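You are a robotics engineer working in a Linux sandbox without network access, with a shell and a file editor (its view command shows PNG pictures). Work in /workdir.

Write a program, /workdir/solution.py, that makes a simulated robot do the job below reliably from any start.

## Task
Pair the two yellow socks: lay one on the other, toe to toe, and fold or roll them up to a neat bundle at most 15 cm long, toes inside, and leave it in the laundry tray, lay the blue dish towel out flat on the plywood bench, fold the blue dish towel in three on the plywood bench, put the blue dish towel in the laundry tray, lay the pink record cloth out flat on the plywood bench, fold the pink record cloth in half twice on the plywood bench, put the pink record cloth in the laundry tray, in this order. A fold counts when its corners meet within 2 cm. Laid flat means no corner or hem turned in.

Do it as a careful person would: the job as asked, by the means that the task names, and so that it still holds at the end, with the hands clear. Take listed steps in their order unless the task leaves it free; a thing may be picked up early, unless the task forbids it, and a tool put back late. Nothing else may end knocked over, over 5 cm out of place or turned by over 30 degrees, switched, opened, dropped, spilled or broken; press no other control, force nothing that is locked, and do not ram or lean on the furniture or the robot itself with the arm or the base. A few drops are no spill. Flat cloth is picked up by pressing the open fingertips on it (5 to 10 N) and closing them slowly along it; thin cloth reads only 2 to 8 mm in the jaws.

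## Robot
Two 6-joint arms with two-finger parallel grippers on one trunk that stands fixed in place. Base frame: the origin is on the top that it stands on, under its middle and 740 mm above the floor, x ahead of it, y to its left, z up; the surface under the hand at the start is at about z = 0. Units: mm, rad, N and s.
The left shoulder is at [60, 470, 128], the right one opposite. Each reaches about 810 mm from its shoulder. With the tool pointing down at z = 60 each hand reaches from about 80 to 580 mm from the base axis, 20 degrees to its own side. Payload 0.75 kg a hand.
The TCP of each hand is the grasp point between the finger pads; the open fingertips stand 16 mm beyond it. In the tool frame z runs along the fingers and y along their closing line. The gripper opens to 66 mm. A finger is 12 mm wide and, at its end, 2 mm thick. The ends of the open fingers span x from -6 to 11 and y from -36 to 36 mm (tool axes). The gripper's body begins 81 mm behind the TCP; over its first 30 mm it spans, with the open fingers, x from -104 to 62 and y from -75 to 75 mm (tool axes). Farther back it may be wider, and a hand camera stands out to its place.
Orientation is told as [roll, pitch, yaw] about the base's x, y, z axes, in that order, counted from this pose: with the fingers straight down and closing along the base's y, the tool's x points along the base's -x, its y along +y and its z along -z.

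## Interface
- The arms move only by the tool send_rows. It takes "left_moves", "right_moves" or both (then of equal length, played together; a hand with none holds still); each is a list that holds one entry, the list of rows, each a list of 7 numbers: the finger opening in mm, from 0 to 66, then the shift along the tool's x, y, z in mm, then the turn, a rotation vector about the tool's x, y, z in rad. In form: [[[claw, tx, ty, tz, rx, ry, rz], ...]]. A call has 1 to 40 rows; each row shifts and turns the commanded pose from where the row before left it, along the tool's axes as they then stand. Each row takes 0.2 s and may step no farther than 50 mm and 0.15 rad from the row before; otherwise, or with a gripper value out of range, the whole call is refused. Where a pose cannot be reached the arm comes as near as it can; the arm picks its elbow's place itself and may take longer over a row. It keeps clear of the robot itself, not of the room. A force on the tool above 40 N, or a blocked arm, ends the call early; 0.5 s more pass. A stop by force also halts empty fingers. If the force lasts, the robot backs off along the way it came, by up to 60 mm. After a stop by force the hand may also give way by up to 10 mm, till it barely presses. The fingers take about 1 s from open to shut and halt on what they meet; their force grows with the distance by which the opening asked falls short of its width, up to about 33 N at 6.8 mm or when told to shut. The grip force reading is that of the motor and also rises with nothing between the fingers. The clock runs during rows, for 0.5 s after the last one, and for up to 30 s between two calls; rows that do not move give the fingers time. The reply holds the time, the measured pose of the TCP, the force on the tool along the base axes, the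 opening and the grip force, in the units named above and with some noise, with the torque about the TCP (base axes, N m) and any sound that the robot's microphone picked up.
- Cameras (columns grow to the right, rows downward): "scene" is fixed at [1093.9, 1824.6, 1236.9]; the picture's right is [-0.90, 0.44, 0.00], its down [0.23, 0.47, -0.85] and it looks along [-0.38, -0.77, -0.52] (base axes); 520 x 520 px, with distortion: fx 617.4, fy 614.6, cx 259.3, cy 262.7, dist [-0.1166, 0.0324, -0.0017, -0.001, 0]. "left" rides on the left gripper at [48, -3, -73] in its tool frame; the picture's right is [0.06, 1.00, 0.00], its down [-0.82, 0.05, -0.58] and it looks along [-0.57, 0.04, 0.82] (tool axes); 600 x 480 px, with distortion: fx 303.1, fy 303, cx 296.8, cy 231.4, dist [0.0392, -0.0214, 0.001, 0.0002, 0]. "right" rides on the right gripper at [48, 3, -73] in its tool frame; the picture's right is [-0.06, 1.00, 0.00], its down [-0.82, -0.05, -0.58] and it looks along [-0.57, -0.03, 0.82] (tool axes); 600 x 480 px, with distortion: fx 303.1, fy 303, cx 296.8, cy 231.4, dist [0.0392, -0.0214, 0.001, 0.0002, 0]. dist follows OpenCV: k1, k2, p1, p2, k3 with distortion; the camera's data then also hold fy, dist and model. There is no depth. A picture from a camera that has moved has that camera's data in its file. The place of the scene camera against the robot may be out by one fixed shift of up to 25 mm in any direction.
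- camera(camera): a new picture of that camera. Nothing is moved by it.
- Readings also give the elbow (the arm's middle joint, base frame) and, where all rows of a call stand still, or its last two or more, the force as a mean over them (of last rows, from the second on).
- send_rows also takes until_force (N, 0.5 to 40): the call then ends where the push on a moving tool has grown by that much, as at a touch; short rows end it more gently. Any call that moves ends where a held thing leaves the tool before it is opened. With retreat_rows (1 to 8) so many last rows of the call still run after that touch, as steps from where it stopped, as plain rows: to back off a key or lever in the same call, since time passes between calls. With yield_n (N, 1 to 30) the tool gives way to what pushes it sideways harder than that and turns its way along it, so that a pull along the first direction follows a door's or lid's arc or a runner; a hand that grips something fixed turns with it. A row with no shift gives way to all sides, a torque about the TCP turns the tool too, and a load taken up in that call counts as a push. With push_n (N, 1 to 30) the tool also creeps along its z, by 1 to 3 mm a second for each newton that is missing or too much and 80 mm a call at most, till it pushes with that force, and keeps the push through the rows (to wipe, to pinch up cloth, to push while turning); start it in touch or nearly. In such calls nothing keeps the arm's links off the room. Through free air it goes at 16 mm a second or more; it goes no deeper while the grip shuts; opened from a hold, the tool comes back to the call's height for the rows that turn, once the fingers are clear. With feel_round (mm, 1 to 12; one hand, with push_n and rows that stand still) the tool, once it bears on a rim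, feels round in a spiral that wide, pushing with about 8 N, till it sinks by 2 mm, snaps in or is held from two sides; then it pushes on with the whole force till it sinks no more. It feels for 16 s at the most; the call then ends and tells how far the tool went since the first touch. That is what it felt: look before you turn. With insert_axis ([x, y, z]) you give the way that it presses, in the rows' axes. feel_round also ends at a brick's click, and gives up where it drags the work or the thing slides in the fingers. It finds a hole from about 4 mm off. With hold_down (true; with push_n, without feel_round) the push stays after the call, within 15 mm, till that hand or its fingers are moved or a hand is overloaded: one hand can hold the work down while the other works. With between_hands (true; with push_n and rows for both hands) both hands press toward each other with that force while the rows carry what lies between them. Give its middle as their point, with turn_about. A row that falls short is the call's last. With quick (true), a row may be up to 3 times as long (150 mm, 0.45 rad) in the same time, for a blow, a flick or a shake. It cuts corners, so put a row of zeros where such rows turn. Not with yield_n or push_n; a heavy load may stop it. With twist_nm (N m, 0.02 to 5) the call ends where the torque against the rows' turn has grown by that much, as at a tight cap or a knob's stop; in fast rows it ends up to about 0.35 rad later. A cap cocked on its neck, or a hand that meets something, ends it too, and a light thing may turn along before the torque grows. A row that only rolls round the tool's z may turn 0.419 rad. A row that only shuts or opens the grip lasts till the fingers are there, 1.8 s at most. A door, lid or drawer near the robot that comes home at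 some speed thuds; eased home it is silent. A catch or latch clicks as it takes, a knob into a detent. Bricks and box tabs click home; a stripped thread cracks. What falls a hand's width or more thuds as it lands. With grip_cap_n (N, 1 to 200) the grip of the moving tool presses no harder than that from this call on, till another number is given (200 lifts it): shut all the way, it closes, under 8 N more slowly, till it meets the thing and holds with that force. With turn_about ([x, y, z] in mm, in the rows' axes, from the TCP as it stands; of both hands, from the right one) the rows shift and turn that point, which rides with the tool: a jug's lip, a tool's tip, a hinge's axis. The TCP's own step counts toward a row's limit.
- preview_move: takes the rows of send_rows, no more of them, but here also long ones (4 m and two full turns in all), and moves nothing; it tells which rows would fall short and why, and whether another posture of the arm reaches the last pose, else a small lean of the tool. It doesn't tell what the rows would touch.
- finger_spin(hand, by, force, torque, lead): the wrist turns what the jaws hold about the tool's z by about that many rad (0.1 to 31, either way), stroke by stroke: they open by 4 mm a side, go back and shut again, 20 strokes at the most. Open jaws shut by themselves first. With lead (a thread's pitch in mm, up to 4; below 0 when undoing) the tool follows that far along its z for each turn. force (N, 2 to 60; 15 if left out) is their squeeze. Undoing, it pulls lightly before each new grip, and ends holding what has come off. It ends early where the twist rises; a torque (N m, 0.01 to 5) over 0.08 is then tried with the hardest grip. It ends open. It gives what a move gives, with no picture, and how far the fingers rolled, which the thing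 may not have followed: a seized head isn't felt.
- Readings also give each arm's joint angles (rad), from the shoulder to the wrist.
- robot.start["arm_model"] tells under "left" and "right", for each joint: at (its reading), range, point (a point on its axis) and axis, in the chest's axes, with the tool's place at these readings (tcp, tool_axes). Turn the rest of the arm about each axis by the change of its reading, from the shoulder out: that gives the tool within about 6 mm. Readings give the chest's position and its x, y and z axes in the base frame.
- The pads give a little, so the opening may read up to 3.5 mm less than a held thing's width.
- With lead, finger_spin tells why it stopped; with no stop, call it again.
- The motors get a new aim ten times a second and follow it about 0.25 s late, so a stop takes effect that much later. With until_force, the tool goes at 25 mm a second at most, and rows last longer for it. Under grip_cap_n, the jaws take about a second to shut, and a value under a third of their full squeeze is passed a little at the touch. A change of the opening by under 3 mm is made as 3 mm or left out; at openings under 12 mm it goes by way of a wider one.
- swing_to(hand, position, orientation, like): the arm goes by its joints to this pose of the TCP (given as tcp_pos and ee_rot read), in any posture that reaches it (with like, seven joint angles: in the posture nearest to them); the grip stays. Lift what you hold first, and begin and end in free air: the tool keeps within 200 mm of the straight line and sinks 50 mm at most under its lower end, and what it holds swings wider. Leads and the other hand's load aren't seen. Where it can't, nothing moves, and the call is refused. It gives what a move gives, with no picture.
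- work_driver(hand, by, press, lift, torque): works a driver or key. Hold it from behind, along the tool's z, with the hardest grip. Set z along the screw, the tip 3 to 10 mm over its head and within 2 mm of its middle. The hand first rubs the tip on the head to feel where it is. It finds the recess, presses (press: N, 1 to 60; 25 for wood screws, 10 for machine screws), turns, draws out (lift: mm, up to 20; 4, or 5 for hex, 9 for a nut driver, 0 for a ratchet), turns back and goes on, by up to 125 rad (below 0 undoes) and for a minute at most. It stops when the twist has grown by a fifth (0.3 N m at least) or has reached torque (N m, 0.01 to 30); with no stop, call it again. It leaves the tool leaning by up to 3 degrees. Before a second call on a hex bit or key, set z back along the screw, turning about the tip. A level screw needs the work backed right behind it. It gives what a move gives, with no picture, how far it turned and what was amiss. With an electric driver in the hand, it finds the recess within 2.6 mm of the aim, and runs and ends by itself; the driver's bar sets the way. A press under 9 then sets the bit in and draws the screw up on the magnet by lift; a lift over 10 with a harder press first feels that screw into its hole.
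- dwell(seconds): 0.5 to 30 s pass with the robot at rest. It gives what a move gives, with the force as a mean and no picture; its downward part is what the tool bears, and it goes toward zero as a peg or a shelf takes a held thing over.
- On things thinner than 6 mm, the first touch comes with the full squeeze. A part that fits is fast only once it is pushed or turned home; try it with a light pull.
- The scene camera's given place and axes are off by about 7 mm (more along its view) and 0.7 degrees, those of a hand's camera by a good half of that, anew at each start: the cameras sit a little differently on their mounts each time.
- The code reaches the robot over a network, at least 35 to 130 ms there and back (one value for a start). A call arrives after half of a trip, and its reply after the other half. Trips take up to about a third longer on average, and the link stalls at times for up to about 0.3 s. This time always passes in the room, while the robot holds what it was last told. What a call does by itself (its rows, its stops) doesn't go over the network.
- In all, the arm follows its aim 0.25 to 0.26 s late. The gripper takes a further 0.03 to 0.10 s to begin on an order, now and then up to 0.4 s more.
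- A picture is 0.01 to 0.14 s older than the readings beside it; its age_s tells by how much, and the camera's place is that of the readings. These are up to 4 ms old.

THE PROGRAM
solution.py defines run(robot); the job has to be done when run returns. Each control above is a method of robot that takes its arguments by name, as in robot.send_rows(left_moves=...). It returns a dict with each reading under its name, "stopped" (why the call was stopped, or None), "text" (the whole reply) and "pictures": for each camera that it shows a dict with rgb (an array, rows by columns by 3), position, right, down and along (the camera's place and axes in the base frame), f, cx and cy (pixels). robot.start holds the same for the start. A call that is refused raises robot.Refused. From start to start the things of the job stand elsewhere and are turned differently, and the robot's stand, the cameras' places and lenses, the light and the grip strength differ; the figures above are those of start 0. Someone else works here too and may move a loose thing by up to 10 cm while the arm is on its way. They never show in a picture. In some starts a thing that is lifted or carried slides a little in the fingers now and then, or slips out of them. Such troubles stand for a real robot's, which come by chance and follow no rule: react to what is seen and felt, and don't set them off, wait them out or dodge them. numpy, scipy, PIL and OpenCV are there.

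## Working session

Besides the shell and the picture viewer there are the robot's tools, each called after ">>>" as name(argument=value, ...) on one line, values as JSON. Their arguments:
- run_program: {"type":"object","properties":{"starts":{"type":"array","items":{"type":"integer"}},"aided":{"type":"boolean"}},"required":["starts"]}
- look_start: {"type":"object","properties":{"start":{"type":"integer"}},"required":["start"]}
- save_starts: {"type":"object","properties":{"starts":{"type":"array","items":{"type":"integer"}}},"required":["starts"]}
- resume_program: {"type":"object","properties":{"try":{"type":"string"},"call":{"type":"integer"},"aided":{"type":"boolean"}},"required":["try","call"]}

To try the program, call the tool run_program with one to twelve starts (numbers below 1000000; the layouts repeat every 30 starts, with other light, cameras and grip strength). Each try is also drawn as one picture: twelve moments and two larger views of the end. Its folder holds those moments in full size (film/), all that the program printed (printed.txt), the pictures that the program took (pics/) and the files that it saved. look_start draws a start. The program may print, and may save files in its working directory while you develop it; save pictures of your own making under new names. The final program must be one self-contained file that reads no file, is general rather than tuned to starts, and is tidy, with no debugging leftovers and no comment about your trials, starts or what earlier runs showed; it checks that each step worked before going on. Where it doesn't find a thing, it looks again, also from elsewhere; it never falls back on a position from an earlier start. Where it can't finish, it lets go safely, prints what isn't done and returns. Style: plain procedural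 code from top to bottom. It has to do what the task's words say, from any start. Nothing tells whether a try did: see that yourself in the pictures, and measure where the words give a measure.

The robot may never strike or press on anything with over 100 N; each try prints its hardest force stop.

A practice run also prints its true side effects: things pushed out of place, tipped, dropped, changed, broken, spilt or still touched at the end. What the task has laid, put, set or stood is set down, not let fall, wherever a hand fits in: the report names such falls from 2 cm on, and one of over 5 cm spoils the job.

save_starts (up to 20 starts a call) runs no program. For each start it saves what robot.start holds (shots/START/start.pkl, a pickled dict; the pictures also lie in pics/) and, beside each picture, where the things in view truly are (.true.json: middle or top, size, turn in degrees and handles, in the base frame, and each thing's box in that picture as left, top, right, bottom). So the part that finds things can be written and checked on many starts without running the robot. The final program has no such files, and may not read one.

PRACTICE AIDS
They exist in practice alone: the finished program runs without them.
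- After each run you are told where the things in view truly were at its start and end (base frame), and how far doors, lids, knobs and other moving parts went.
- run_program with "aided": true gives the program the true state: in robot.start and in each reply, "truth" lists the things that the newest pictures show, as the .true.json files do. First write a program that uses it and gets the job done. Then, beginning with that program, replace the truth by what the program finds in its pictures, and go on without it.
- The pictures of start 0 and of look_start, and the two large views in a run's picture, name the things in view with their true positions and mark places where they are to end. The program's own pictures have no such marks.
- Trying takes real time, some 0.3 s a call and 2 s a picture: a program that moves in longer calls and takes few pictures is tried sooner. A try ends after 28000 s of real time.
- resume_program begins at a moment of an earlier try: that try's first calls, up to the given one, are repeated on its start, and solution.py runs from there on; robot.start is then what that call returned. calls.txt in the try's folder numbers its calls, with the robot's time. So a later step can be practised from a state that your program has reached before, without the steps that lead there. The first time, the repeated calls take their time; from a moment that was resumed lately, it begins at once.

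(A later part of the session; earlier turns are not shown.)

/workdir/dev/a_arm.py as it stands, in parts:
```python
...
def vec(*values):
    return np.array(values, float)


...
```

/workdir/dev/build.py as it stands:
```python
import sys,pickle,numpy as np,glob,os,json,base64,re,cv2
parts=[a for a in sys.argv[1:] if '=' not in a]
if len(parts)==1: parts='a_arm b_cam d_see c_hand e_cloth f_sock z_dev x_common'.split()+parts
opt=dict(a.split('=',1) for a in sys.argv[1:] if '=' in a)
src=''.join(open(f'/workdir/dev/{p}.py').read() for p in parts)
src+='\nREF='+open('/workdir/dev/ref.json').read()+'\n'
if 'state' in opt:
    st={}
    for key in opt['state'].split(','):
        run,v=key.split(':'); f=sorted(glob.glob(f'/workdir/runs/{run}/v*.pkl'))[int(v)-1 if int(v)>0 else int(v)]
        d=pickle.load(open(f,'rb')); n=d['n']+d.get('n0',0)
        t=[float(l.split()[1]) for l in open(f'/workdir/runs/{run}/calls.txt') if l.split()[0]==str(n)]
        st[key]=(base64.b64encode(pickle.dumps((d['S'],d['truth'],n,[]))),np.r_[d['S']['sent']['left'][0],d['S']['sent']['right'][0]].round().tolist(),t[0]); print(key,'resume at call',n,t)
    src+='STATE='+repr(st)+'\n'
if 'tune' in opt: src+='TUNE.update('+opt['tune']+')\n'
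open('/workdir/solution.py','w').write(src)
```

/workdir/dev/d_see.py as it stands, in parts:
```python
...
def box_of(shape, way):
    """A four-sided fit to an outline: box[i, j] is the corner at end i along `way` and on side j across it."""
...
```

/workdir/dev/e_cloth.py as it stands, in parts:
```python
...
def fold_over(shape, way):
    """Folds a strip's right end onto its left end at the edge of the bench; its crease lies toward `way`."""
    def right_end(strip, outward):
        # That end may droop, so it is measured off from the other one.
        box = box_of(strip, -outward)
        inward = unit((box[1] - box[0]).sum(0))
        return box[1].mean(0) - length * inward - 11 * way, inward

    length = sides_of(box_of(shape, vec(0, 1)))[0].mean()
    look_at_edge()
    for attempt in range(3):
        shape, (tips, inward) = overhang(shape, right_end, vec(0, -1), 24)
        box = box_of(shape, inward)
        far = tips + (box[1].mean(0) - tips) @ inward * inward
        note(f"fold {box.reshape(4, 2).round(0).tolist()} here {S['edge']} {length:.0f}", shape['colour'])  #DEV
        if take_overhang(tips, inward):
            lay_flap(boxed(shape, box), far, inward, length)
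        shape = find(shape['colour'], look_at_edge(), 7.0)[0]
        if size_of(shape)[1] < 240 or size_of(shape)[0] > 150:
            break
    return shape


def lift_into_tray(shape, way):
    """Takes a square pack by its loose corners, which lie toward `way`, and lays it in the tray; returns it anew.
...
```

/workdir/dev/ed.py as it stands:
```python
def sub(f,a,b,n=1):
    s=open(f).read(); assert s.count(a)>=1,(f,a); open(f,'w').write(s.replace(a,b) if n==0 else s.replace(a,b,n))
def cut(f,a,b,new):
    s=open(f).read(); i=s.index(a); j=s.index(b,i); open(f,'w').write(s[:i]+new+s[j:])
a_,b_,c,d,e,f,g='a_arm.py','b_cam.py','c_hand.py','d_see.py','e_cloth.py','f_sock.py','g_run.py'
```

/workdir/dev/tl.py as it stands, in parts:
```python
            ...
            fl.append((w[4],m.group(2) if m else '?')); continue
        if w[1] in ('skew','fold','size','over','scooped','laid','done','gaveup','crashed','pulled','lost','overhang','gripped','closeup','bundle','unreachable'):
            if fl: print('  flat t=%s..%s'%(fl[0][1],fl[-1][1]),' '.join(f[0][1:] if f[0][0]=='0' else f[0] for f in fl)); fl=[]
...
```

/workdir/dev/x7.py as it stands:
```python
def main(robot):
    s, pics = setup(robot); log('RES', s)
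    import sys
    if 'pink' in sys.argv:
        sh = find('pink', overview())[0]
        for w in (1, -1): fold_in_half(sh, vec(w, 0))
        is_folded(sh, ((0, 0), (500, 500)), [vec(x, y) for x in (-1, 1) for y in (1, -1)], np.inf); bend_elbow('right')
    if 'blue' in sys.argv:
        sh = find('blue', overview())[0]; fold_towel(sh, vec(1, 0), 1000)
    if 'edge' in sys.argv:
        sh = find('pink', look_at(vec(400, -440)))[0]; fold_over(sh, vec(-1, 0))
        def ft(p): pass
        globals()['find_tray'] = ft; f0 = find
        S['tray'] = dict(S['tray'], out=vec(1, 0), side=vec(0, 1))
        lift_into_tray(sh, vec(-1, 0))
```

```bash
cd /workdir/dev; python3 - <<'E'
from ed import *
sub(e,"return box[1].mean(0) - length * inward - 11 * way, inward","return box[1].mean(0) - length * inward, inward")
sub(e,"""        box = box_of(shape, inward)
        far =""","""        box, tips = box_of(shape, inward), tips - 11 * way
        far =""")
sub('tl.py',"'closeup',","'gap','landed','elbow',")
sub('x7.py',"lift_into_tray(sh, vec(-1, 0))","lift_into_tray(sh, vec(-1, 1))")
sub('x7.py',"fold_over(sh, vec(-1, 0))\n","""real = overhang
        def oh(shape, locate, way, goal):
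            try: return real(shape, locate, way, goal)
            except GiveUp: return shape, (vec(380, -550), vec(0, 1))
        globals()['overhang'] = oh; fold_over(sh, vec(-1, 0))
""")
E
python3 build.py x7; for k in edge pink blue; do python3 dry.py 0 $k; grep -E "RES|Error" /tmp/dry/log.txt | cut -c1-150 | awk 'NR<4||/crash|unreach|Error|down|failed/' | head -20; tail -2 /tmp/dry/log.txt | cut -c1-200; done
```

```text
RES tray (array([454., 432.]), np.float64(0.0)) 0.54 [488.0, 440.0, 18.0] 85.0
RES 0
RES overhang 39 [0. 1.] view 0 t 11.8 [[416, -369, 1], [390, -295, 1], [405, -178, 1], [388, -298, 36]] open 0.28 top 55.0 size None
RES down {'right': array([ -0.,  -0., -10.])}
RES down {'right': array([ -0.,   0., -10.])}
RES down {'right': array([ -0.,   0., -10.])}
RES down {'right': array([  0.,  -0., -10.])}
[386] cam left
RES end wall 22:21:52
RES tray (array([454., 432.]), np.float64(0.0)) 0.54 [488.0, 440.0, 18.0] 85.0
RES 0
RES pinch 44.0 11 0.0 {'left': 'err=[-2.  2.] z=-26 F=10 -> 2/20 lean=[ 0.  -0.2] roll=0.000', 'right': 'err=[-2. -3.] z=-26 F=10 -> 2/20 lean=[-0.   
RES down {'left': array([ -0.,  -0., -10.]), 'right': array([ -0.,   0., -10.])}
RES down {'left': array([ -0.,   0., -10.]), 'right': array([  0.,   0., -10.])}
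[85] rows=0 t=74.4 real=4   | r [458. -84.  57.] [ 2.36  0.   -0.  ] lag[ 43.  42. -43.] Fz=10 op=66.0/0
RES end wall 22:21:57
RES tray (array([454., 432.]), np.float64(0.0)) 0.54 [488.0, 440.0, 18.0] 85.0
RES 0
RES pinch 44.0 11 0.0 {'left': 'err=[-2.  2.] z=-26 F=10 -> 2/20 lean=[-0.   -0.18] roll=0.000', 'right': 'err=[-2. -2.] z=-26 F=10 -> 2/20 lean=[0.  
RES down {'left': array([  0.,   0., -10.]), 'right': array([ -0.,   0., -10.])}
RES down {'left': array([  0.,   0., -10.])}
[83] cam right
RES end wall 22:22:04
```

```bash
cd /workdir/dev; python3 build.py x16
```

```text
(no output)
```

>>> run_program(starts=[211,215,223,227,213,216,218,220,221,224,226,229], aided=true)

```text
start 211: the program ran to its end; ended at 522 s after 380 calls; force stops 0; side effects: none; picture: runs/041_start211/film.png
truly, at the start (base frame, mm): wash tray top [484.0, 447.0, 4.0], turned 89.0 degrees; yellow sock middle [315.0, 64.0, 3.0], its own corners (two of the hem, then the upper outer ends) [[381.0, -108.0, 6.0], [232.0, 45.0, 2.0], [301.0, 258.0, 2.0], [372.0, 230.0, 6.0]], the middle of its top edge [330.0, 38.0, 2.0], 100% lying open; yellow sock middle [182.0, 188.0, 14.0], its own corners (two of the hem, then the upper outer ends) [[133.0, 213.0, 8.0], [235.0, 166.0, 1.0], [249.0, 213.0, 2.0], [240.0, 151.0, 13.0]], the middle of its top edge [151.0, 176.0, 22.0], 38% lying open; blue dish towel middle [578.0, -303.0, 24.0], its own corners [[550.0, -447.0, 1.0], [510.0, -336.0, 1.0], [518.0, -179.0, 1.0], [544.0, -315.0, 45.0]], 21% lying open; plywood bench top [310.0, 50.0, 0.0], turned 90.0 degrees; pink record cloth middle [273.0, -266.0, 16.0], its own corners [[313.0, -353.0, 1.0], [290.0, -291.0, 1.0], [306.0, -155.0, 1.0], [298.0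, -281.0, 20.0]], 26% lying open; laundry tray middle [484.0, 447.0, 18.0], turned 89.0 degrees
truly, at the end (base frame, mm): wash tray top [487.0, 453.0, 4.0], turned 89.0 degrees; yellow sock middle [566.0, 554.0, 15.0], its own corners (two of the hem, then the upper outer ends) [[608.0, 548.0, 5.0], [547.0, 532.0, 5.0], [496.0, 536.0, 6.0], [539.0, 547.0, 6.0]], the middle of its top edge [605.0, 576.0, 11.0], 42% lying open; yellow sock middle [573.0, 530.0, 33.0], its own corners (two of the hem, then the upper outer ends) [[531.0, 500.0, 10.0], [616.0, 565.0, 19.0], [576.0, 591.0, 14.0], [634.0, 566.0, 28.0]], the middle of its top edge [565.0, 505.0, 39.0], 34% lying open; blue dish towel middle [421.0, 459.0, 8.0], its own corners [[503.0, 325.0, 9.0], [455.0, 594.0, 5.0], [345.0, 593.0, 15.0], [368.0, 324.0, 10.0]], 34% lying open; plywood bench top [310.0, 50.0, 0.0], turned 90.0 degrees; pink record cloth middle [302.0, -429.0, 16.0], its own corners [[344.0, -475.0, 1.0], [313.0, -450.0, 6.0], [392.0, -381.0, 4.0], [306.0, -378.0, 24.0]], 22% lying open; laundry tray middle [487.0, 453.0, 18.0], turned 89.0 degrees; teal mailer left inner wall middle [300.0, -428.0, -168.0], turned to 0.0 degrees (shut 90.0, open 0.0); teal mailer left wall top middle [300.0, -396.0, -168.0], turned to 0.0 degrees (shut 90.0, open 0.0)
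truly, parts that move: teal mailer left inner wall turns from 90 (shut) to 0 (open) degrees: 0 at the start, 0 to 0 on the way, 0 at the end; teal mailer left wall top turns from 90 (shut) to 0 (open) degrees: 0 at the start, 0 to 0 on the way, 0 at the end; teal mailer left front ear turns from 90 (shut) to 0 (open) degrees: -0 at the start, -0 to -0 on the way, -0 at the end; teal mailer left outer wall turns from 90 (shut) to 0 (open) degrees: -0 at the start, -0 to -0 on the way, -0 at the end; teal mailer left back ear turns from 90 (shut) to 0 (open) degrees: 0 at the start, 0 to 0 on the way, 0 at the end; teal mailer front wall turns from 90 (shut) to 0 (open) degrees: 0 at the start, 0 to 0 on the way, 0 at the end; teal mailer back wall turns from 90 (shut) to 0 (open) degrees: -0 at the start, -0 to -0 on the way, -0 at the end; teal mailer lid turns from 90 (shut) to 0 (open) degrees: -0 at the start, -0 to -0 on the way, -0 at the end

start 215: the program ran to its end; ended at 601 s after 441 calls; force stops 0; side effects: wash dish is still touched; picture: runs/041_start215/film.png
truly, at the start (base frame, mm): wash tray top [443.0, 432.0, 4.0], turned 87.0 degrees; yellow sock middle [524.0, 21.0, 3.0], its own corners (two of the hem, then the upper outer ends) [[427.0, 178.0, 6.0], [602.0, 54.0, 2.0], [572.0, -168.0, 3.0], [498.0, -154.0, 6.0]], the middle of its top edge [505.0, 44.0, 2.0], 100% lying open; yellow sock middle [117.0, 182.0, 14.0], its own corners (two of the hem, then the upper outer ends) [[78.0, 221.0, 8.0], [160.0, 144.0, 1.0], [188.0, 186.0, 2.0], [160.0, 129.0, 13.0]], the middle of its top edge [83.0, 180.0, 22.0], 37% lying open; blue dish towel middle [528.0, -303.0, 24.0], its own corners [[500.0, -447.0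, 1.0], [460.0, -336.0, 1.0], [468.0, -180.0, 1.0], [494.0, -315.0, 45.0]], 21% lying open; plywood bench top [260.0, 50.0, 0.0], turned 90.0 degrees; pink record cloth middle [261.0, -319.0, 17.0], its own corners [[316.0, -392.0, 1.0], [273.0, -332.0, 1.0], [293.0, -203.0, 1.0], [304.0, -331.0, 21.0]], 26% lying open; laundry tray middle [443.0, 432.0, 18.0], turned 87.0 degrees
truly, at the end (base frame, mm): wash tray top [445.0, 437.0, 4.0], turned 86.0 degrees; yellow sock middle [526.0, 518.0, 16.0], its own corners (two of the hem, then the upper outer ends) [[491.0, 529.0, 7.0], [562.0, 535.0, 20.0], [562.0, 523.0, 5.0], [497.0, 495.0, 7.0]], the middle of its top edge [501.0, 487.0, 22.0], 35% lying open; yellow sock middle [537.0, 528.0, 40.0], its own corners (two of the hem, then the upper outer ends) [[473.0, 514.0, 24.0], [577.0, 549.0, 13.0], [539.0, 555.0, 7.0], [587.0, 562.0, 9.0]], the middle of its top edge [530.0, 508.0, 37.0], 32% lying open; blue dish towel middle [391.0, 0.0, 2.0], its own corners [[195.0, -146.0, 1.0], [187.0, 127.0, 1.0], [539.0, 140.0, 11.0], [534.0, -103.0, 26.0]], 88% lying open; plywood bench top [260.0, 50.0, 0.0], turned 90.0 degrees; pink record cloth middle [285.0, -443.0, 19.0], its own corners [[285.0, -487.0, 1.0], [307.0, -441.0, 1.0], [370.0, -445.0, 1.0], [343.0, -434.0, 20.0]], 20% lying open; laundry tray middle [445.0, 437.0, 18.0], turned 86.0 degrees
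crashed, see log

start 223: the program ran to its end; ended at 291 s after 214 calls; force stops 0; side effects: none; picture: runs/041_start223/film.png
truly, at the start (base frame, mm): wash tray top [415.0, 445.0, 4.0], turned 80.0 degrees; yellow sock middle [365.0, 35.0, 3.0], its own corners (two of the hem, then the upper outer ends) [[277.0, 198.0, 6.0], [445.0, 62.0, 2.0], [399.0, -157.0, 3.0], [327.0, -137.0, 7.0]], the middle of its top edge [347.0, 59.0, 2.0], 100% lying open; yellow sock middle [205.0, 112.0, 13.0], its own corners (two of the hem, then the upper outer ends) [[155.0, 134.0, 7.0], [259.0, 93.0, 1.0], [270.0, 142.0, 2.0], [266.0, 78.0, 12.0]], the middle of its top edge [175.0, 99.0, 22.0], 38% lying open; blue dish towel middle [578.0, -303.0, 24.0], its own corners [[550.0, -447.0, 1.0], [510.0, -336.0, 1.0], [518.0, -180.0, 1.0], [544.0, -315.0, 45.0]], 21% lying open; plywood bench top [310.0, 50.0, 0.0], turned 90.0 degrees; pink record cloth middle [357.0, -270.0, 18.0], its own corners [[412.0, -351.0, 1.0], [387.0, -287.0, 1.0], [376.0, -149.0, 7.0], [377.0, -267.0, 34.0]], 27% lying open; laundry tray middle [415.0, 445.0, 18.0], turned 80.0 degrees; teal mailer left inner wall middle [300.0, -428.0, -168.0], turned to 0.0 degrees (shut 90.0, open 0.0); teal mailer left outer wall middle [300.0, -363.0, -168.0], turned to -0.0 degrees (shut 90.0, open 0.0)
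truly, at the end (base frame, mm): wash tray top [418.0, 450.0, 4.0], turned 80.0 degrees; yellow sock middle [527.0, 517.0, 17.0], its own corners (two of the hem, then the upper outer ends) [[465.0, 514.0, 10.0], [557.0, 541.0, 11.0], [568.0, 513.0, 6.0], [524.0, 478.0, 8.0]], the middle of its top edge [508.0, 515.0, 38.0], 34% lying open; yellow sock middle [515.0, 560.0, 35.0], its own corners (two of the hem, then the upper outer ends) [[489.0, 525.0, 55.0], [553.0, 554.0, 7.0], [501.0, 566.0, 17.0], [563.0, 574.0, 5.0]], the middle of its top edge [507.0, 543.0, 48.0], 28% lying open; blue dish towel middle [338.0, 461.0, 8.0], its own corners [[299.0, 609.0, 5.0], [253.0, 346.0, 15.0], [381.0, 306.0, 5.0], [362.0, 538.0, 5.0]], 35% lying open; plywood bench top [310.0, 50.0, 0.0], turned 90.0 degrees; pink record cloth middle [283.0, -442.0, 16.0], its own corners [[317.0, -463.0, 1.0], [345.0, -440.0, 1.0], [358.0, -408.0, 1.0], [281.0, -392.0, 27.0]], 22% lying open; laundry tray middle [418.0, 450.0, 18.0], turned 80.0 degrees; teal mailer left inner wall middle [300.0, -428.0, -168.0], turned to 0.0 degrees (shut 90.0, open 0.0)
truly, parts that move: teal mailer left inner wall turns from 90 (shut) to 0 (open) degrees: 0 at the start, 0 to 0 on the way, 0 at the end; teal mailer left outer wall turns from 90 (shut) to 0 (open) degrees: -0 at the start, -0 to -0 on the way, -0 at the end

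start 227: the program ran to its end; ended at 297 s after 210 calls; force stops 0; side effects: none; picture: runs/041_start227/film.png
truly, at the start (base frame, mm): wash tray top [468.0, 443.0, 4.0], turned 93.0 degrees; yellow sock middle [525.0, 30.0, 3.0], its own corners (two of the hem, then the upper outer ends) [[600.0, -140.0, 6.0], [443.0, 9.0, 2.0], [504.0, 224.0, 3.0], [575.0, 199.0, 6.0]], the middle of its top edge [541.0, 5.0, 2.0], 100% lying open; yellow sock middle [197.0, 210.0, 14.0], its own corners (two of the hem, then the upper outer ends) [[157.0, 248.0, 8.0], [240.0, 173.0, 1.0], [268.0, 215.0, 2.0], [241.0, 157.0, 13.0]], the middle of its top edge [163.0, 208.0, 22.0], 38% lying open; blue dish towel middle [582.0, -310.0, 22.0], its own corners [[515.0, -436.0, 5.0], [494.0, -341.0, 1.0], [530.0, -189.0, 1.0], [620.0, -286.0, 58.0]], 22% lying open; plywood bench top [310.0, 50.0, 0.0], turned 90.0 degrees; pink record cloth middle [364.0, -304.0, 16.0], its own corners [[441.0, -351.0, 2.0], [386.0, -320.0, 1.0], [351.0, -151.0, 1.0], [409.0, -333.0, 28.0]], 32% lying open; laundry tray middle [468.0, 443.0, 18.0], turned 93.0 degrees; teal mailer left inner wall middle [300.0, -428.0, -168.0], turned to 0.0 degrees (shut 90.0, open 0.0)
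truly, at the end (base frame, mm): wash tray top [469.0, 449.0, 4.0], turned 93.0 degrees; yellow sock middle [546.0, 540.0, 17.0], its own corners (two of the hem, then the upper outer ends) [[600.0, 515.0, 12.0], [518.0, 518.0, 19.0], [484.0, 526.0, 6.0], [513.0, 561.0, 5.0]], the middle of its top edge [579.0, 535.0, 37.0], 35% lying open; yellow sock middle [556.0, 548.0, 42.0], its own corners (two of the hem, then the upper outer ends) [[501.0, 526.0, 37.0], [599.0, 567.0, 6.0], [560.0, 577.0, 5.0], [616.0, 569.0, 10.0]], the middle of its top edge [544.0, 531.0, 43.0], 31% lying open; blue dish towel middle [380.0, 451.0, 8.0], its own corners [[320.0, 590.0, 13.0], [307.0, 325.0, 8.0], [438.0, 304.0, 5.0], [368.0, 516.0, 5.0]], 34% lying open; plywood bench top [310.0, 50.0, 0.0], turned 90.0 degrees; pink record cloth middle [299.0, -438.0, 17.0], its own corners [[379.0, -494.0, 30.0], [321.0, -464.0, 1.0], [351.0, -382.0, 1.0], [326.0, -445.0, 49.0]], 23% lying open; laundry tray middle [469.0, 449.0, 18.0], turned 93.0 degrees; teal mailer left inner wall middle [300.0, -428.0, -168.0], turned to 0.0 degrees (shut 90.0, open 0.0)
truly, parts that move: teal mailer left inner wall turns from 90 (shut) to 0 (open) degrees: 0 at the start, 0 to 0 on the way, 0 at the end

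start 213: the program ran to its end; ended at 602 s after 422 calls; force stops 0; side effects: wash cloth is still touched; picture: runs/041_start213/film.png
truly, at the start (base frame, mm): wash tray top [482.0, 432.0, 4.0], turned 89.0 degrees; yellow sock middle [574.0, 20.0, 3.0], its own corners (two of the hem, then the upper outer ends) [[475.0, 176.0, 6.0], [652.0, 54.0, 2.0], [625.0, -168.0, 3.0], [550.0, -154.0, 6.0]], the middle of its top edge [554.0, 43.0, 2.0], 100% lying open; yellow sock middle [196.0, 193.0, 14.0], its own corners (two of the hem, then the upper outer ends) [[148.0, 222.0, 7.0], [247.0, 167.0, 1.0], [264.0, 214.0, 2.0], [251.0, 152.0, 13.0]], the middle of its top edge [164.0, 183.0, 22.0], 38% lying open; blue dish towel middle [578.0, -303.0, 24.0], its own corners [[550.0, -447.0, 1.0], [510.0, -336.0, 1.0], [518.0, -180.0, 1.0], [544.0, -315.0, 45.0]], 21% lying open; plywood bench top [310.0, 50.0, 0.0], turned 90.0 degrees; pink record cloth middle [342.0, -282.0, 15.0], its own corners [[399.0, -364.0, 1.0], [377.0, -295.0, 1.0], [386.0, -165.0, 1.0], [351.0, -285.0, 37.0]], 32% lying open; laundry tray middle [482.0, 432.0, 18.0], turned 89.0 degrees
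truly, at the end (base frame, mm): wash tray top [482.0, 432.0, 4.0], turned 89.0 degrees; yellow sock middle [542.0, 512.0, 18.0], its own corners (two of the hem, then the upper outer ends) [[494.0, 495.0, 6.0], [580.0, 541.0, 18.0], [571.0, 527.0, 5.0], [500.0, 518.0, 5.0]], the middle of its top edge [524.0, 482.0, 30.0], 28% lying open; yellow sock middle [565.0, 522.0, 41.0], its own corners (two of the hem, then the upper outer ends) [[492.0, 499.0, 46.0], [601.0, 547.0, 10.0], [570.0, 553.0, 16.0], [611.0, 560.0, 6.0]], the middle of its top edge [555.0, 505.0, 33.0], 34% lying open; blue dish towel middle [396.0, 455.0, 27.0], its own corners [[396.0, 394.0, 5.0], [321.0, 421.0, 5.0], [317.0, 454.0, 42.0], [383.0, 445.0, 76.0]], 18% lying open; plywood bench top [310.0, 50.0, 0.0], turned 90.0 degrees; pink record cloth middle [393.0, -38.0, 3.0], its own corners [[338.0, 95.0, 4.0], [330.0, 84.0, 12.0], [338.0, -169.0, 2.0], [345.0, -169.0, 3.0]], 48% lying open; laundry tray middle [482.0, 432.0, 18.0], turned 89.0 degrees
crashed, see log

start 216: the program ran to its end; ended at 574 s after 413 calls; force stops 0; side effects: none; picture: runs/041_start216/film.png
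truly, at the start (base frame, mm): wash tray top [464.0, 410.0, 4.0], turned 85.0 degrees; yellow sock middle [526.0, 46.0, 3.0], its own corners (two of the hem, then the upper outer ends) [[635.0, 196.0, 6.0], [452.0, 85.0, 2.0], [464.0, -139.0, 3.0], [539.0, -130.0, 6.0]], the middle of its top edge [548.0, 67.0, 2.0], 100% lying open; yellow sock middle [158.0, 211.0, 14.0], its own corners (two of the hem, then the upper outer ends) [[106.0, 230.0, 7.0], [214.0, 196.0, 1.0], [221.0, 246.0, 2.0], [221.0, 182.0, 13.0]], the middle of its top edge [129.0, 195.0, 22.0], 38% lying open; blue dish towel middle [578.0, -303.0, 24.0], its own corners [[550.0, -447.0, 1.0], [510.0, -336.0, 1.0], [518.0, -180.0, 1.0], [544.0, -315.0, 45.0]], 21% lying open; plywood bench top [310.0, 50.0, 0.0], turned 90.0 degrees; pink record cloth middle [339.0, -301.0, 15.0], its own corners [[437.0, -355.0, 1.0], [380.0, -302.0, 1.0], [311.0, -188.0, 1.0], [304.0, -273.0, 19.0]], 33% lying open; laundry tray middle [464.0, 410.0, 18.0], turned 85.0 degrees
truly, at the end (base frame, mm): wash tray top [461.0, 402.0, 4.0], turned 86.0 degrees; yellow sock middle [565.0, 478.0, 15.0], its own corners (two of the hem, then the upper outer ends) [[553.0, 488.0, 9.0], [528.0, 448.0, 26.0], [538.0, 503.0, 5.0], [611.0, 501.0, 10.0]], the middle of its top edge [589.0, 511.0, 15.0], 30% lying open; yellow sock middle [561.0, 502.0, 40.0], its own corners (two of the hem, then the upper outer ends) [[549.0, 506.0, 21.0], [591.0, 511.0, 16.0], [545.0, 523.0, 22.0], [595.0, 534.0, 11.0]], the middle of its top edge [557.0, 477.0, 39.0], 28% lying open; blue dish towel middle [379.0, 437.0, 30.0], its own corners [[419.0, 407.0, 5.0], [353.0, 430.0, 5.0], [311.0, 390.0, 18.0], [378.0, 416.0,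 53.0]], 16% lying open; plywood bench top [310.0, 50.0, 0.0], turned 90.0 degrees; pink record cloth middle [523.0, 305.0, 7.0], its own corners [[456.0, 253.0, 7.0], [462.0, 255.0, 14.0], [451.0, 253.0, 11.0], [456.0, 250.0, 8.0]], 27% lying open; laundry tray middle [461.0, 402.0, 18.0], turned 86.0 degrees; teal mailer left inner wall middle [300.0, -428.0, -168.0], turned to 0.0 degrees (shut 90.0, open 0.0)
truly, parts that move: teal mailer left inner wall turns from 90 (shut) to 0 (open) degrees: 0 at the start, 0 to 0 on the way, 0 at the end; teal mailer left wall top turns from 90 (shut) to 0 (open) degrees: 0 at the start, 0 to 0 on the way, 0 at the end; teal mailer left front ear turns from 90 (shut) to 0 (open) degrees: -0 at the start, -0 to -0 on the way, -0 at the end; teal mailer left outer wall turns from 90 (shut) to 0 (open) degrees: -0 at the start, -0 to -0 on the way, -0 at the end

start 218: the program ran to its end; ended at 600 s after 424 calls; force stops 0; side effects: wash cloth is still touched; picture: runs/041_start218/film.png
truly, at the start (base frame, mm): wash tray top [498.0, 444.0, 4.0], turned 82.0 degrees; yellow sock middle [575.0, 54.0, 3.0], its own corners (two of the hem, then the upper outer ends) [[493.0, -112.0, 6.0], [656.0, 28.0, 2.0], [605.0, 247.0, 3.0], [533.0, 225.0, 6.0]], the middle of its top edge [558.0, 29.0, 2.0], 100% lying open; yellow sock middle [221.0, 157.0, 14.0], its own corners (two of the hem, then the upper outer ends) [[169.0, 176.0, 7.0], [277.0, 142.0, 1.0], [284.0, 191.0, 2.0], [284.0, 128.0, 13.0]], the middle of its top edge [192.0, 141.0, 22.0], 39% lying open; blue dish towel middle [583.0, -303.0, 19.0], its own corners [[546.0, -450.0, 1.0], [510.0, -330.0, 1.0], [512.0, -191.0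, 1.0], [546.0, -299.0, 18.0]], 23% lying open; plywood bench top [310.0, 50.0, 0.0], turned 90.0 degrees; pink record cloth middle [355.0, -306.0, 18.0], its own corners [[434.0, -377.0, 1.0], [378.0, -320.0, 1.0], [396.0, -221.0, 1.0], [389.0, -297.0, 25.0]], 26% lying open; laundry tray middle [498.0, 444.0, 18.0], turned 82.0 degrees; teal mailer left inner wall middle [300.0, -428.0, -168.0], turned to 0.0 degrees (shut 90.0, open 0.0); teal mailer left front ear middle [381.0, -353.0, -168.0], turned to -0.0 degrees (shut 90.0, open 0.0); teal mailer left outer wall middle [300.0, -363.0, -168.0], turned to -0.0 degrees (shut 90.0, open 0.0); teal mailer left back ear middle [219.0, -353.0, -168.0], turned to 0.0 degrees (shut 90.0, open 0.0); teal mailer front wall middle [382.0, -250.0, -168.0], turned to 0.0 degrees (shut 90.0, open 0.0); teal mailer middle [300.0, -250.0, -168.0], turned 90.0 degrees
truly, at the end (base frame, mm): wash tray top [498.0, 444.0, 4.0], turned 82.0 degrees; yellow sock middle [566.0, 522.0, 22.0], its own corners (two of the hem, then the upper outer ends) [[582.0, 458.0, 11.0], [624.0, 547.0, 5.0], [551.0, 530.0, 5.0], [539.0, 499.0, 6.0]], the middle of its top edge [566.0, 494.0, 33.0], 32% lying open; yellow sock middle [599.0, 519.0, 45.0], its own corners (two of the hem, then the upper outer ends) [[574.0, 494.0, 45.0], [624.0, 548.0, 12.0], [583.0, 554.0, 23.0], [641.0, 559.0, 13.0]], the middle of its top edge [592.0, 499.0, 46.0], 28% lying open; blue dish towel middle [410.0, 486.0, 29.0], its own corners [[476.0, 450.0, 5.0], [370.0, 456.0, 9.0], [325.0, 422.0, 6.0], [398.0, 472.0, 95.0]], 18% lying open; plywood bench top [310.0, 50.0, 0.0], turned 90.0 degrees; pink record cloth middle [313.0, 18.0, 4.0], its own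 corners [[185.0, -113.0, 9.0], [409.0, -101.0, 9.0], [425.0, 150.0, 32.0], [195.0, 142.0, 16.0]], 90% lying open; teal mailer front wall middle [382.0, -250.0, -168.0], turned to 0.0 degrees (shut 90.0, open 0.0); teal mailer middle [300.0, -250.0, -168.0], turned 90.0 degrees; teal mailer back wall middle [218.0, -250.0, -168.0], turned to -0.0 degrees (shut 90.0, open 0.0); laundry tray middle [498.0, 444.0, 18.0], turned 82.0 degrees; big yellow button middle [365.0, -90.0, -297.0], turned 90.0 degrees; teal mailer left front ear middle [381.0, -353.0, -168.0], turned to -0.0 degrees (shut 90.0, open 0.0); crank gear middle [373.0, 120.0, -292.0], turned 90.0 degrees; big orange button middle [365.0, -155.0, -297.0], turned 90.0 degrees; big purple button middle [365.0, -25.0, -297.0], turned 90.0 degrees; double gear middle [373.0, 240.0, -297.0], turned 90.0 degrees
truly, parts that move: teal mailer left inner wall turns from 90 (shut) to 0 (open) degrees: 0 at the start, 0 to 0 on the way, 0 at the end; teal mailer left front ear turns from 90 (shut) to 0 (open) degrees: -0 at the start, -0 to -0 on the way, -0 at the end; teal mailer left outer wall turns from 90 (shut) to 0 (open) degrees: -0 at the start, -0 to -0 on the way, -0 at the end; teal mailer left back ear turns from 90 (shut) to 0 (open) degrees: 0 at the start, 0 to 0 on the way, 0 at the end; teal mailer front wall turns from 90 (shut) to 0 (open) degrees: 0 at the start, 0 to 0 on the way, 0 at the end; teal mailer back wall turns from 90 (shut) to 0 (open) degrees: -0 at the start, -0 to -0 on the way, -0 at the end; teal mailer lid turns from 90 (shut) to 0 (open) degrees: -0 at the start, -0 to -0 on the way, -0 at the end; teal mailer left lid wing turns from 90 (shut) to 0 (open) degrees: 0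 at the start, 0 to 0 on the way, 0 at the end
crashed, see log

start 220: the program ran to its end; ended at 342 s after 252 calls; force stops 0; side effects: none; picture: runs/041_start220/film.png
truly, at the start (base frame, mm): wash tray top [456.0, 435.0, 4.0], turned 86.0 degrees; yellow sock middle [525.0, 50.0, 3.0], its own corners (two of the hem, then the upper outer ends) [[597.0, -121.0, 6.0], [443.0, 30.0, 2.0], [507.0, 245.0, 3.0], [578.0, 218.0, 6.0]], the middle of its top edge [540.0, 25.0, 2.0], 100% lying open; yellow sock middle [237.0, 147.0, 14.0], its own corners (two of the hem, then the upper outer ends) [[184.0, 162.0, 8.0], [293.0, 135.0, 1.0], [298.0, 185.0, 2.0], [301.0, 122.0, 13.0]], the middle of its top edge [209.0, 130.0, 22.0], 38% lying open; blue dish towel middle [583.0, -313.0, 23.0], its own corners [[538.0, -447.0, 11.0], [513.0, -333.0, 1.0], [519.0, -211.0, 1.0], [560.0, -325.0, 29.0]], 22% lying open; plywood bench top [310.0, 50.0, 0.0], turned 90.0 degrees; pink record cloth middle [363.0, -304.0, 16.0], its own corners [[433.0, -381.0, 1.0], [389.0, -321.0, 1.0], [408.0, -197.0, 1.0], [407.0, -308.0, 18.0]], 29% lying open; laundry tray middle [456.0, 435.0, 18.0], turned 86.0 degrees
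truly, at the end (base frame, mm): wash tray top [460.0, 424.0, 4.0], turned 85.0 degrees; yellow sock middle [546.0, 504.0, 18.0], its own corners (two of the hem, then the upper outer ends) [[623.0, 492.0, 12.0], [516.0, 484.0, 24.0], [498.0, 523.0, 6.0], [550.0, 493.0, 6.0]], the middle of its top edge [575.0, 518.0, 27.0], 33% lying open; yellow sock middle [563.0, 518.0, 43.0], its own corners (two of the hem, then the upper outer ends) [[560.0, 507.0, 26.0], [594.0, 530.0, 16.0], [539.0, 540.0, 6.0], [599.0, 547.0, 5.0]], the middle of its top edge [561.0, 492.0, 46.0], 26% lying open; blue dish towel middle [381.0, 460.0, 25.0], its own corners [[359.0, 384.0, 5.0], [355.0, 467.0, 5.0], [356.0, 527.0, 7.0], [389.0, 437.0, 61.0]], 18% lying open; pink record cloth middle [530.0, 330.0, 7.0], its own corners [[458.0, 276.0, 5.0], [461.0, 276.0, 7.0], [456.0, 282.0, 12.0], [466.0, 279.0, 10.0]], 27% lying open; laundry tray middle [460.0, 424.0, 18.0], turned 85.0 degrees
truly, parts that move: teal mailer left inner wall turns from 90 (shut) to 0 (open) degrees: 0 at the start, 0 to 0 on the way, 0 at the end; teal mailer left wall top turns from 90 (shut) to 0 (open) degrees: 0 at the start, 0 to 0 on the way, 0 at the end; teal mailer left front ear turns from 90 (shut) to 0 (open) degrees: -0 at the start, -0 to -0 on the way, -0 at the end; teal mailer left outer wall turns from 90 (shut) to 0 (open) degrees: -0 at the start, -0 to -0 on the way, -0 at the end

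start 221: the program ran to its end; ended at 600 s after 462 calls; force stops 0; side effects: wash cloth is still touched; picture: runs/041_start221/film.png
truly, at the start (base frame, mm): wash tray top [451.0, 423.0, 4.0], turned 92.0 degrees; yellow sock middle [265.0, 73.0, 3.0], its own corners (two of the hem, then the upper outer ends) [[343.0, 241.0, 6.0], [184.0, 96.0, 2.0], [241.0, -121.0, 3.0], [312.0, -97.0, 6.0]], the middle of its top edge [281.0, 98.0, 2.0], 100% lying open; yellow sock middle [164.0, 257.0, 14.0], its own corners (two of the hem, then the upper outer ends) [[121.0, 291.0, 8.0], [212.0, 225.0, 1.0], [234.0, 270.0, 2.0], [214.0, 210.0, 13.0]], the middle of its top edge [131.0, 252.0, 22.0], 38% lying open; blue dish towel middle [528.0, -303.0, 24.0], its own corners [[500.0, -447.0, 1.0], [460.0, -336.0, 1.0], [468.0, -180.0, 1.0], [494.0, -315.0, 45.0]], 21% lying open; plywood bench top [260.0, 50.0, 0.0], turned 90.0 degrees; pink record cloth middle [216.0, -293.0, 16.0], its own corners [[269.0, -380.0, 1.0], [242.0, -315.0, 1.0], [228.0, -174.0, 1.0], [219.0, -305.0, 47.0]], 30% lying open; laundry tray middle [451.0, 423.0, 18.0], turned 92.0 degrees; teal mailer left front ear middle [331.0, -353.0, -168.0], turned to -0.0 degrees (shut 90.0, open 0.0); teal mailer left inner wall middle [250.0, -428.0, -168.0], turned to 0.0 degrees (shut 90.0, open 0.0); teal mailer left wall top middle [250.0, -396.0, -168.0], turned to 0.0 degrees (shut 90.0, open 0.0); teal mailer left outer wall middle [250.0, -363.0, -168.0], turned to -0.0 degrees (shut 90.0, open 0.0)
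truly, at the end (base frame, mm): wash tray top [451.0, 423.0, 4.0], turned 92.0 degrees; yellow sock middle [535.0, 509.0, 18.0], its own corners (two of the hem, then the upper outer ends) [[501.0, 515.0, 5.0], [503.0, 495.0, 21.0], [545.0, 474.0, 6.0], [568.0, 530.0, 6.0]], the middle of its top edge [553.0, 527.0, 5.0], 32% lying open; yellow sock middle [550.0, 518.0, 46.0], its own corners (two of the hem, then the upper outer ends) [[512.0, 517.0, 34.0], [577.0, 532.0, 23.0], [557.0, 543.0, 31.0], [600.0, 544.0, 25.0]], the middle of its top edge [531.0, 498.0, 49.0], 27% lying open; blue dish towel middle [359.0, 445.0, 33.0], its own corners [[311.0, 349.0, 5.0], [327.0, 473.0, 14.0], [311.0, 400.0, 5.0], [360.0, 398.0, 25.0]], 17% lying open; plywood bench top [260.0, 50.0, 0.0], turned 90.0 degrees; pink record cloth middle [386.0, 31.0, 11.0], its own corners [[385.0, -102.0, 3.0], [445.0, 138.0, 1.0], [337.0, 159.0, 31.0], [321.0, -81.0, 25.0]], 49% lying open; laundry tray middle [451.0, 423.0, 18.0], turned 92.0 degrees; teal mailer left front ear middle [331.0, -353.0, -168.0], turned to -0.0 degrees (shut 90.0, open 0.0); teal mailer left outer wall middle [250.0, -363.0, -168.0], turned to -0.0 degrees (shut 90.0, open 0.0); teal mailer left back ear middle [169.0, -353.0, -168.0], turned to 0.0 degrees (shut 90.0, open 0.0); teal mailer left wall top middle [250.0, -396.0, -168.0], turned to 0.0 degrees (shut 90.0, open 0.0); teal mailer left lid wing middle [87.0, -344.0, -168.0], turned to 0.0 degrees (shut 90.0, open 0.0); teal mailer left inner wall middle [250.0, -428.0, -168.0], turned to 0.0 degrees (shut 90.0, open 0.0); stick parts board middle [250.0, -340.0, -308.0], turned 90.0 degrees
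truly, parts that move: teal mailer left front ear turns from 90 (shut) to 0 (open) degrees: -0 at the start, -0 to -0 on the way, -0 at the end; teal mailer left inner wall turns from 90 (shut) to 0 (open) degrees: 0 at the start, 0 to 0 on the way, 0 at the end; teal mailer left wall top turns from 90 (shut) to 0 (open) degrees: 0 at the start, 0 to 0 on the way, 0 at the end; teal mailer left outer wall turns from 90 (shut) to 0 (open) degrees: -0 at the start, -0 to -0 on the way, -0 at the end; teal mailer left back ear turns from 90 (shut) to 0 (open) degrees: 0 at the start, 0 to 0 on the way, 0 at the end; teal mailer left lid wing turns from 90 (shut) to 0 (open) degrees: 0 at the start, 0 to 0 on the way, 0 at the end
crashed, see log

start 224: the program ran to its end; ended at 601 s after 444 calls; force stops 0; side effects: none; picture: runs/041_start224/film.png
truly, at the start (base frame, mm): wash tray top [458.0, 423.0, 4.0], turned 85.0 degrees; yellow sock middle [315.0, 43.0, 3.0], its own corners (two of the hem, then the upper outer ends) [[398.0, 209.0, 6.0], [234.0, 68.0, 2.0], [285.0, -150.0, 3.0], [358.0, -128.0, 6.0]], the middle of its top edge [332.0, 68.0, 2.0], 100% lying open; yellow sock middle [174.0, 229.0, 14.0], its own corners (two of the hem, then the upper outer ends) [[120.0, 243.0, 8.0], [230.0, 218.0, 1.0], [233.0, 268.0, 2.0], [238.0, 205.0, 13.0]], the middle of its top edge [145.0, 211.0, 22.0], 38% lying open; blue dish towel middle [578.0, -303.0, 24.0], its own corners [[550.0, -447.0, 1.0], [510.0, -336.0, 1.0], [518.0, -180.0, 1.0], [544.0, -315.0, 45.0]], 21% lying open; plywood bench top [310.0, 50.0, 0.0], turned 90.0 degrees; pink record cloth middle [284.0, -319.0, 14.0], its own corners [[351.0, -399.0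, 1.0], [307.0, -339.0, 1.0], [303.0, -169.0, 1.0], [323.0, -340.0, 29.0]], 33% lying open; laundry tray middle [458.0, 423.0, 18.0], turned 85.0 degrees
truly, at the end (base frame, mm): wash tray top [458.0, 423.0, 4.0], turned 85.0 degrees; yellow sock middle [549.0, 519.0, 19.0], its own corners (two of the hem, then the upper outer ends) [[493.0, 497.0, 8.0], [516.0, 511.0, 28.0], [575.0, 481.0, 6.0], [576.0, 530.0, 6.0]], the middle of its top edge [572.0, 540.0, 21.0], 33% lying open; yellow sock middle [540.0, 492.0, 33.0], its own corners (two of the hem, then the upper outer ends) [[522.0, 456.0, 10.0], [582.0, 529.0, 32.0], [543.0, 558.0, 49.0], [593.0, 535.0, 38.0]], the middle of its top edge [536.0, 464.0, 36.0], 36% lying open; blue dish towel middle [378.0, 433.0, 27.0], its own corners [[334.0, 455.0, 5.0], [388.0, 459.0, 16.0], [360.0, 477.0, 5.0], [328.0, 394.0, 5.0]], 19% lying open; plywood bench top [310.0, 50.0, 0.0], turned 90.0 degrees; pink record cloth middle [304.0, 13.0, 1.0], its own corners [[431.0, 144.0, 12.0], [428.0, -108.0, 1.0], [170.0, -118.0, 3.0], [173.0, 143.0, 1.0]], 98% lying open; laundry tray middle [458.0, 423.0, 18.0], turned 85.0 degrees
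crashed, see log

start 226: the program ran to its end; ended at 318 s after 226 calls; force stops 0; side effects: none; picture: runs/041_start226/film.png
truly, at the start (base frame, mm): wash tray top [498.0, 415.0, 4.0], turned 84.0 degrees; yellow sock middle [364.0, 32.0, 3.0], its own corners (two of the hem, then the upper outer ends) [[268.0, -127.0, 6.0], [443.0, 0.0, 2.0], [410.0, 221.0, 3.0], [336.0, 206.0, 6.0]], the middle of its top edge [345.0, 9.0, 2.0], 100% lying open; yellow sock middle [199.0, 202.0, 14.0], its own corners (two of the hem, then the upper outer ends) [[144.0, 209.0, 8.0], [256.0, 199.0, 1.0], [253.0, 249.0, 2.0], [266.0, 187.0, 13.0]], the middle of its top edge [173.0, 180.0, 22.0], 38% lying open; blue dish towel middle [578.0, -303.0, 24.0], its own corners [[550.0, -447.0, 1.0], [510.0, -336.0, 1.0], [518.0, -180.0, 1.0], [544.0, -315.0, 45.0]], 21% lying open; plywood bench top [310.0, 50.0, 0.0], turned 90.0 degrees; pink record cloth middle [296.0, -242.0, 15.0], its own corners [[339.0, -341.0, 1.0], [327.0, -261.0, 1.0], [354.0, -147.0, 1.0], [307.0, -230.0, 23.0]], 33% lying open; laundry tray middle [498.0, 415.0, 18.0], turned 84.0 degrees
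truly, at the end (base frame, mm): wash tray top [491.0, 409.0, 4.0], turned 83.0 degrees; yellow sock middle [576.0, 483.0, 17.0], its own corners (two of the hem, then the upper outer ends) [[582.0, 435.0, 7.0], [606.0, 518.0, 16.0], [543.0, 492.0, 5.0], [531.0, 459.0, 13.0]], the middle of its top edge [576.0, 452.0, 23.0], 27% lying open; yellow sock middle [593.0, 488.0, 45.0], its own corners (two of the hem, then the upper outer ends) [[565.0, 465.0, 41.0], [616.0, 509.0, 16.0], [576.0, 522.0, 31.0], [618.0, 522.0, 6.0]], the middle of its top edge [591.0, 475.0, 41.0], 29% lying open; blue dish towel middle [401.0, 458.0, 32.0], its own corners [[369.0, 393.0, 5.0], [425.0, 470.0, 5.0], [337.0, 436.0, 5.0], [370.0, 400.0, 15.0]], 14% lying open; plywood bench top [310.0, 50.0, 0.0], turned 90.0 degrees; pink record cloth middle [558.0, 310.0, 7.0], its own corners [[486.0, 263.0, 5.0], [489.0, 260.0, 10.0], [484.0, 262.0, 12.0], [493.0, 261.0, 11.0]], 26% lying open; laundry tray middle [491.0, 409.0, 18.0], turned 83.0 degrees
truly, parts that move: teal mailer left inner wall turns from 90 (shut) to 0 (open) degrees: 0 at the start, 0 to 0 on the way, 0 at the end; teal mailer left wall top turns from 90 (shut) to 0 (open) degrees: 0 at the start, 0 to 0 on the way, 0 at the end; teal mailer left front ear turns from 90 (shut) to 0 (open) degrees: -0 at the start, -0 to -0 on the way, -0 at the end; teal mailer left outer wall turns from 90 (shut) to 0 (open) degrees: -0 at the start, -0 to -0 on the way, -0 at the end

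start 229: the program ran to its end; ended at 609 s after 421 calls; force stops 0; side effects: none; picture: runs/041_start229/film.png
truly, at the start (base frame, mm): wash tray top [462.0, 408.0, 4.0], turned 95.0 degrees; yellow sock middle [527.0, 29.0, 3.0], its own corners (two of the hem, then the upper outer ends) [[638.0, -120.0, 6.0], [452.0, -11.0, 2.0], [463.0, 213.0, 3.0], [538.0, 204.0, 6.0]], the middle of its top edge [548.0, 8.0, 2.0], 100% lying open; yellow sock middle [206.0, 152.0, 14.0], its own corners (two of the hem, then the upper outer ends) [[162.0, 185.0, 7.0], [254.0, 121.0, 1.0], [276.0, 167.0, 2.0], [257.0, 106.0, 13.0]], the middle of its top edge [173.0, 145.0, 22.0], 38% lying open; blue dish towel middle [578.0, -303.0, 24.0], its own corners [[550.0, -447.0, 1.0], [510.0, -336.0, 1.0], [518.0, -180.0, 1.0], [544.0, -315.0, 45.0]], 21% lying open; plywood bench top [310.0, 50.0, 0.0], turned 90.0 degrees; pink record cloth middle [307.0, -266.0, 15.0], its own corners [[351.0, -353.0, 1.0], [331.0, -291.0, 1.0], [347.0, -161.0, 1.0], [329.0, -275.0, 33.0]], 29% lying open; laundry tray middle [462.0, 408.0, 18.0], turned 95.0 degrees
truly, at the end (base frame, mm): wash tray top [334.0, 34.0, 4.0], turned 90.0 degrees; yellow sock middle [425.0, 130.0, 15.0], its own corners (two of the hem, then the upper outer ends) [[500.0, 119.0, 11.0], [401.0, 91.0, 13.0], [370.0, 129.0, 5.0], [426.0, 120.0, 5.0]], the middle of its top edge [451.0, 140.0, 25.0], 39% lying open; yellow sock middle [420.0, 128.0, 42.0], its own corners (two of the hem, then the upper outer ends) [[388.0, 119.0, 26.0], [467.0, 151.0, 37.0], [431.0, 153.0, 17.0], [483.0, 160.0, 50.0]], the middle of its top edge [410.0, 106.0, 40.0], 33% lying open; blue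 dish towel middle [252.0, 68.0, 32.0], its own corners [[252.0, 32.0, 5.0], [215.0, 94.0, 5.0], [219.0, 93.0, 5.0], [244.0, 16.0, 41.0]], 16% lying open; pink record cloth middle [376.0, -499.0, 2.0], its own corners [[378.0, -585.0, -9.0], [376.0, -586.0, -2.0], [373.0, -585.0, -2.0], [375.0, -577.0, -19.0]], 26% lying open; laundry tray middle [334.0, 34.0, 18.0], turned 90.0 degrees; teal mailer left inner wall middle [300.0, -428.0, -168.0], turned to 0.0 degrees (shut 90.0, open 0.0); teal mailer left wall top middle [300.0, -396.0, -168.0], turned to 0.0 degrees (shut 90.0, open 0.0); teal mailer left front ear middle [381.0, -353.0, -168.0], turned to -0.0 degrees (shut 90.0, open 0.0); teal mailer left outer wall middle [300.0, -363.0, -168.0], turned to -0.0 degrees (shut 90.0, open 0.0); teal mailer front wall middle [382.0, -250.0, -168.0], turned to 0.0 degrees (shut 90.0, open 0.0); teal mailer middle [300.0, -250.0, -168.0], turned 90.0 degrees; stick parts board middle [300.0, -340.0, -308.0], turned 90.0 degrees
truly, parts that move: teal mailer left inner wall turns from 90 (shut) to 0 (open) degrees: 0 at the start, 0 to 0 on the way, 0 at the end; teal mailer left wall top turns from 90 (shut) to 0 (open) degrees: 0 at the start, 0 to 0 on the way, 0 at the end; teal mailer left front ear turns from 90 (shut) to 0 (open) degrees: -0 at the start, -0 to -0 on the way, -0 at the end; teal mailer left outer wall turns from 90 (shut) to 0 (open) degrees: -0 at the start, -0 to -0 on the way, -0 at the end; teal mailer front wall turns from 90 (shut) to 0 (open) degrees: 0 at the start, 0 to 0 on the way, 0 at the end
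crashed, see log
```

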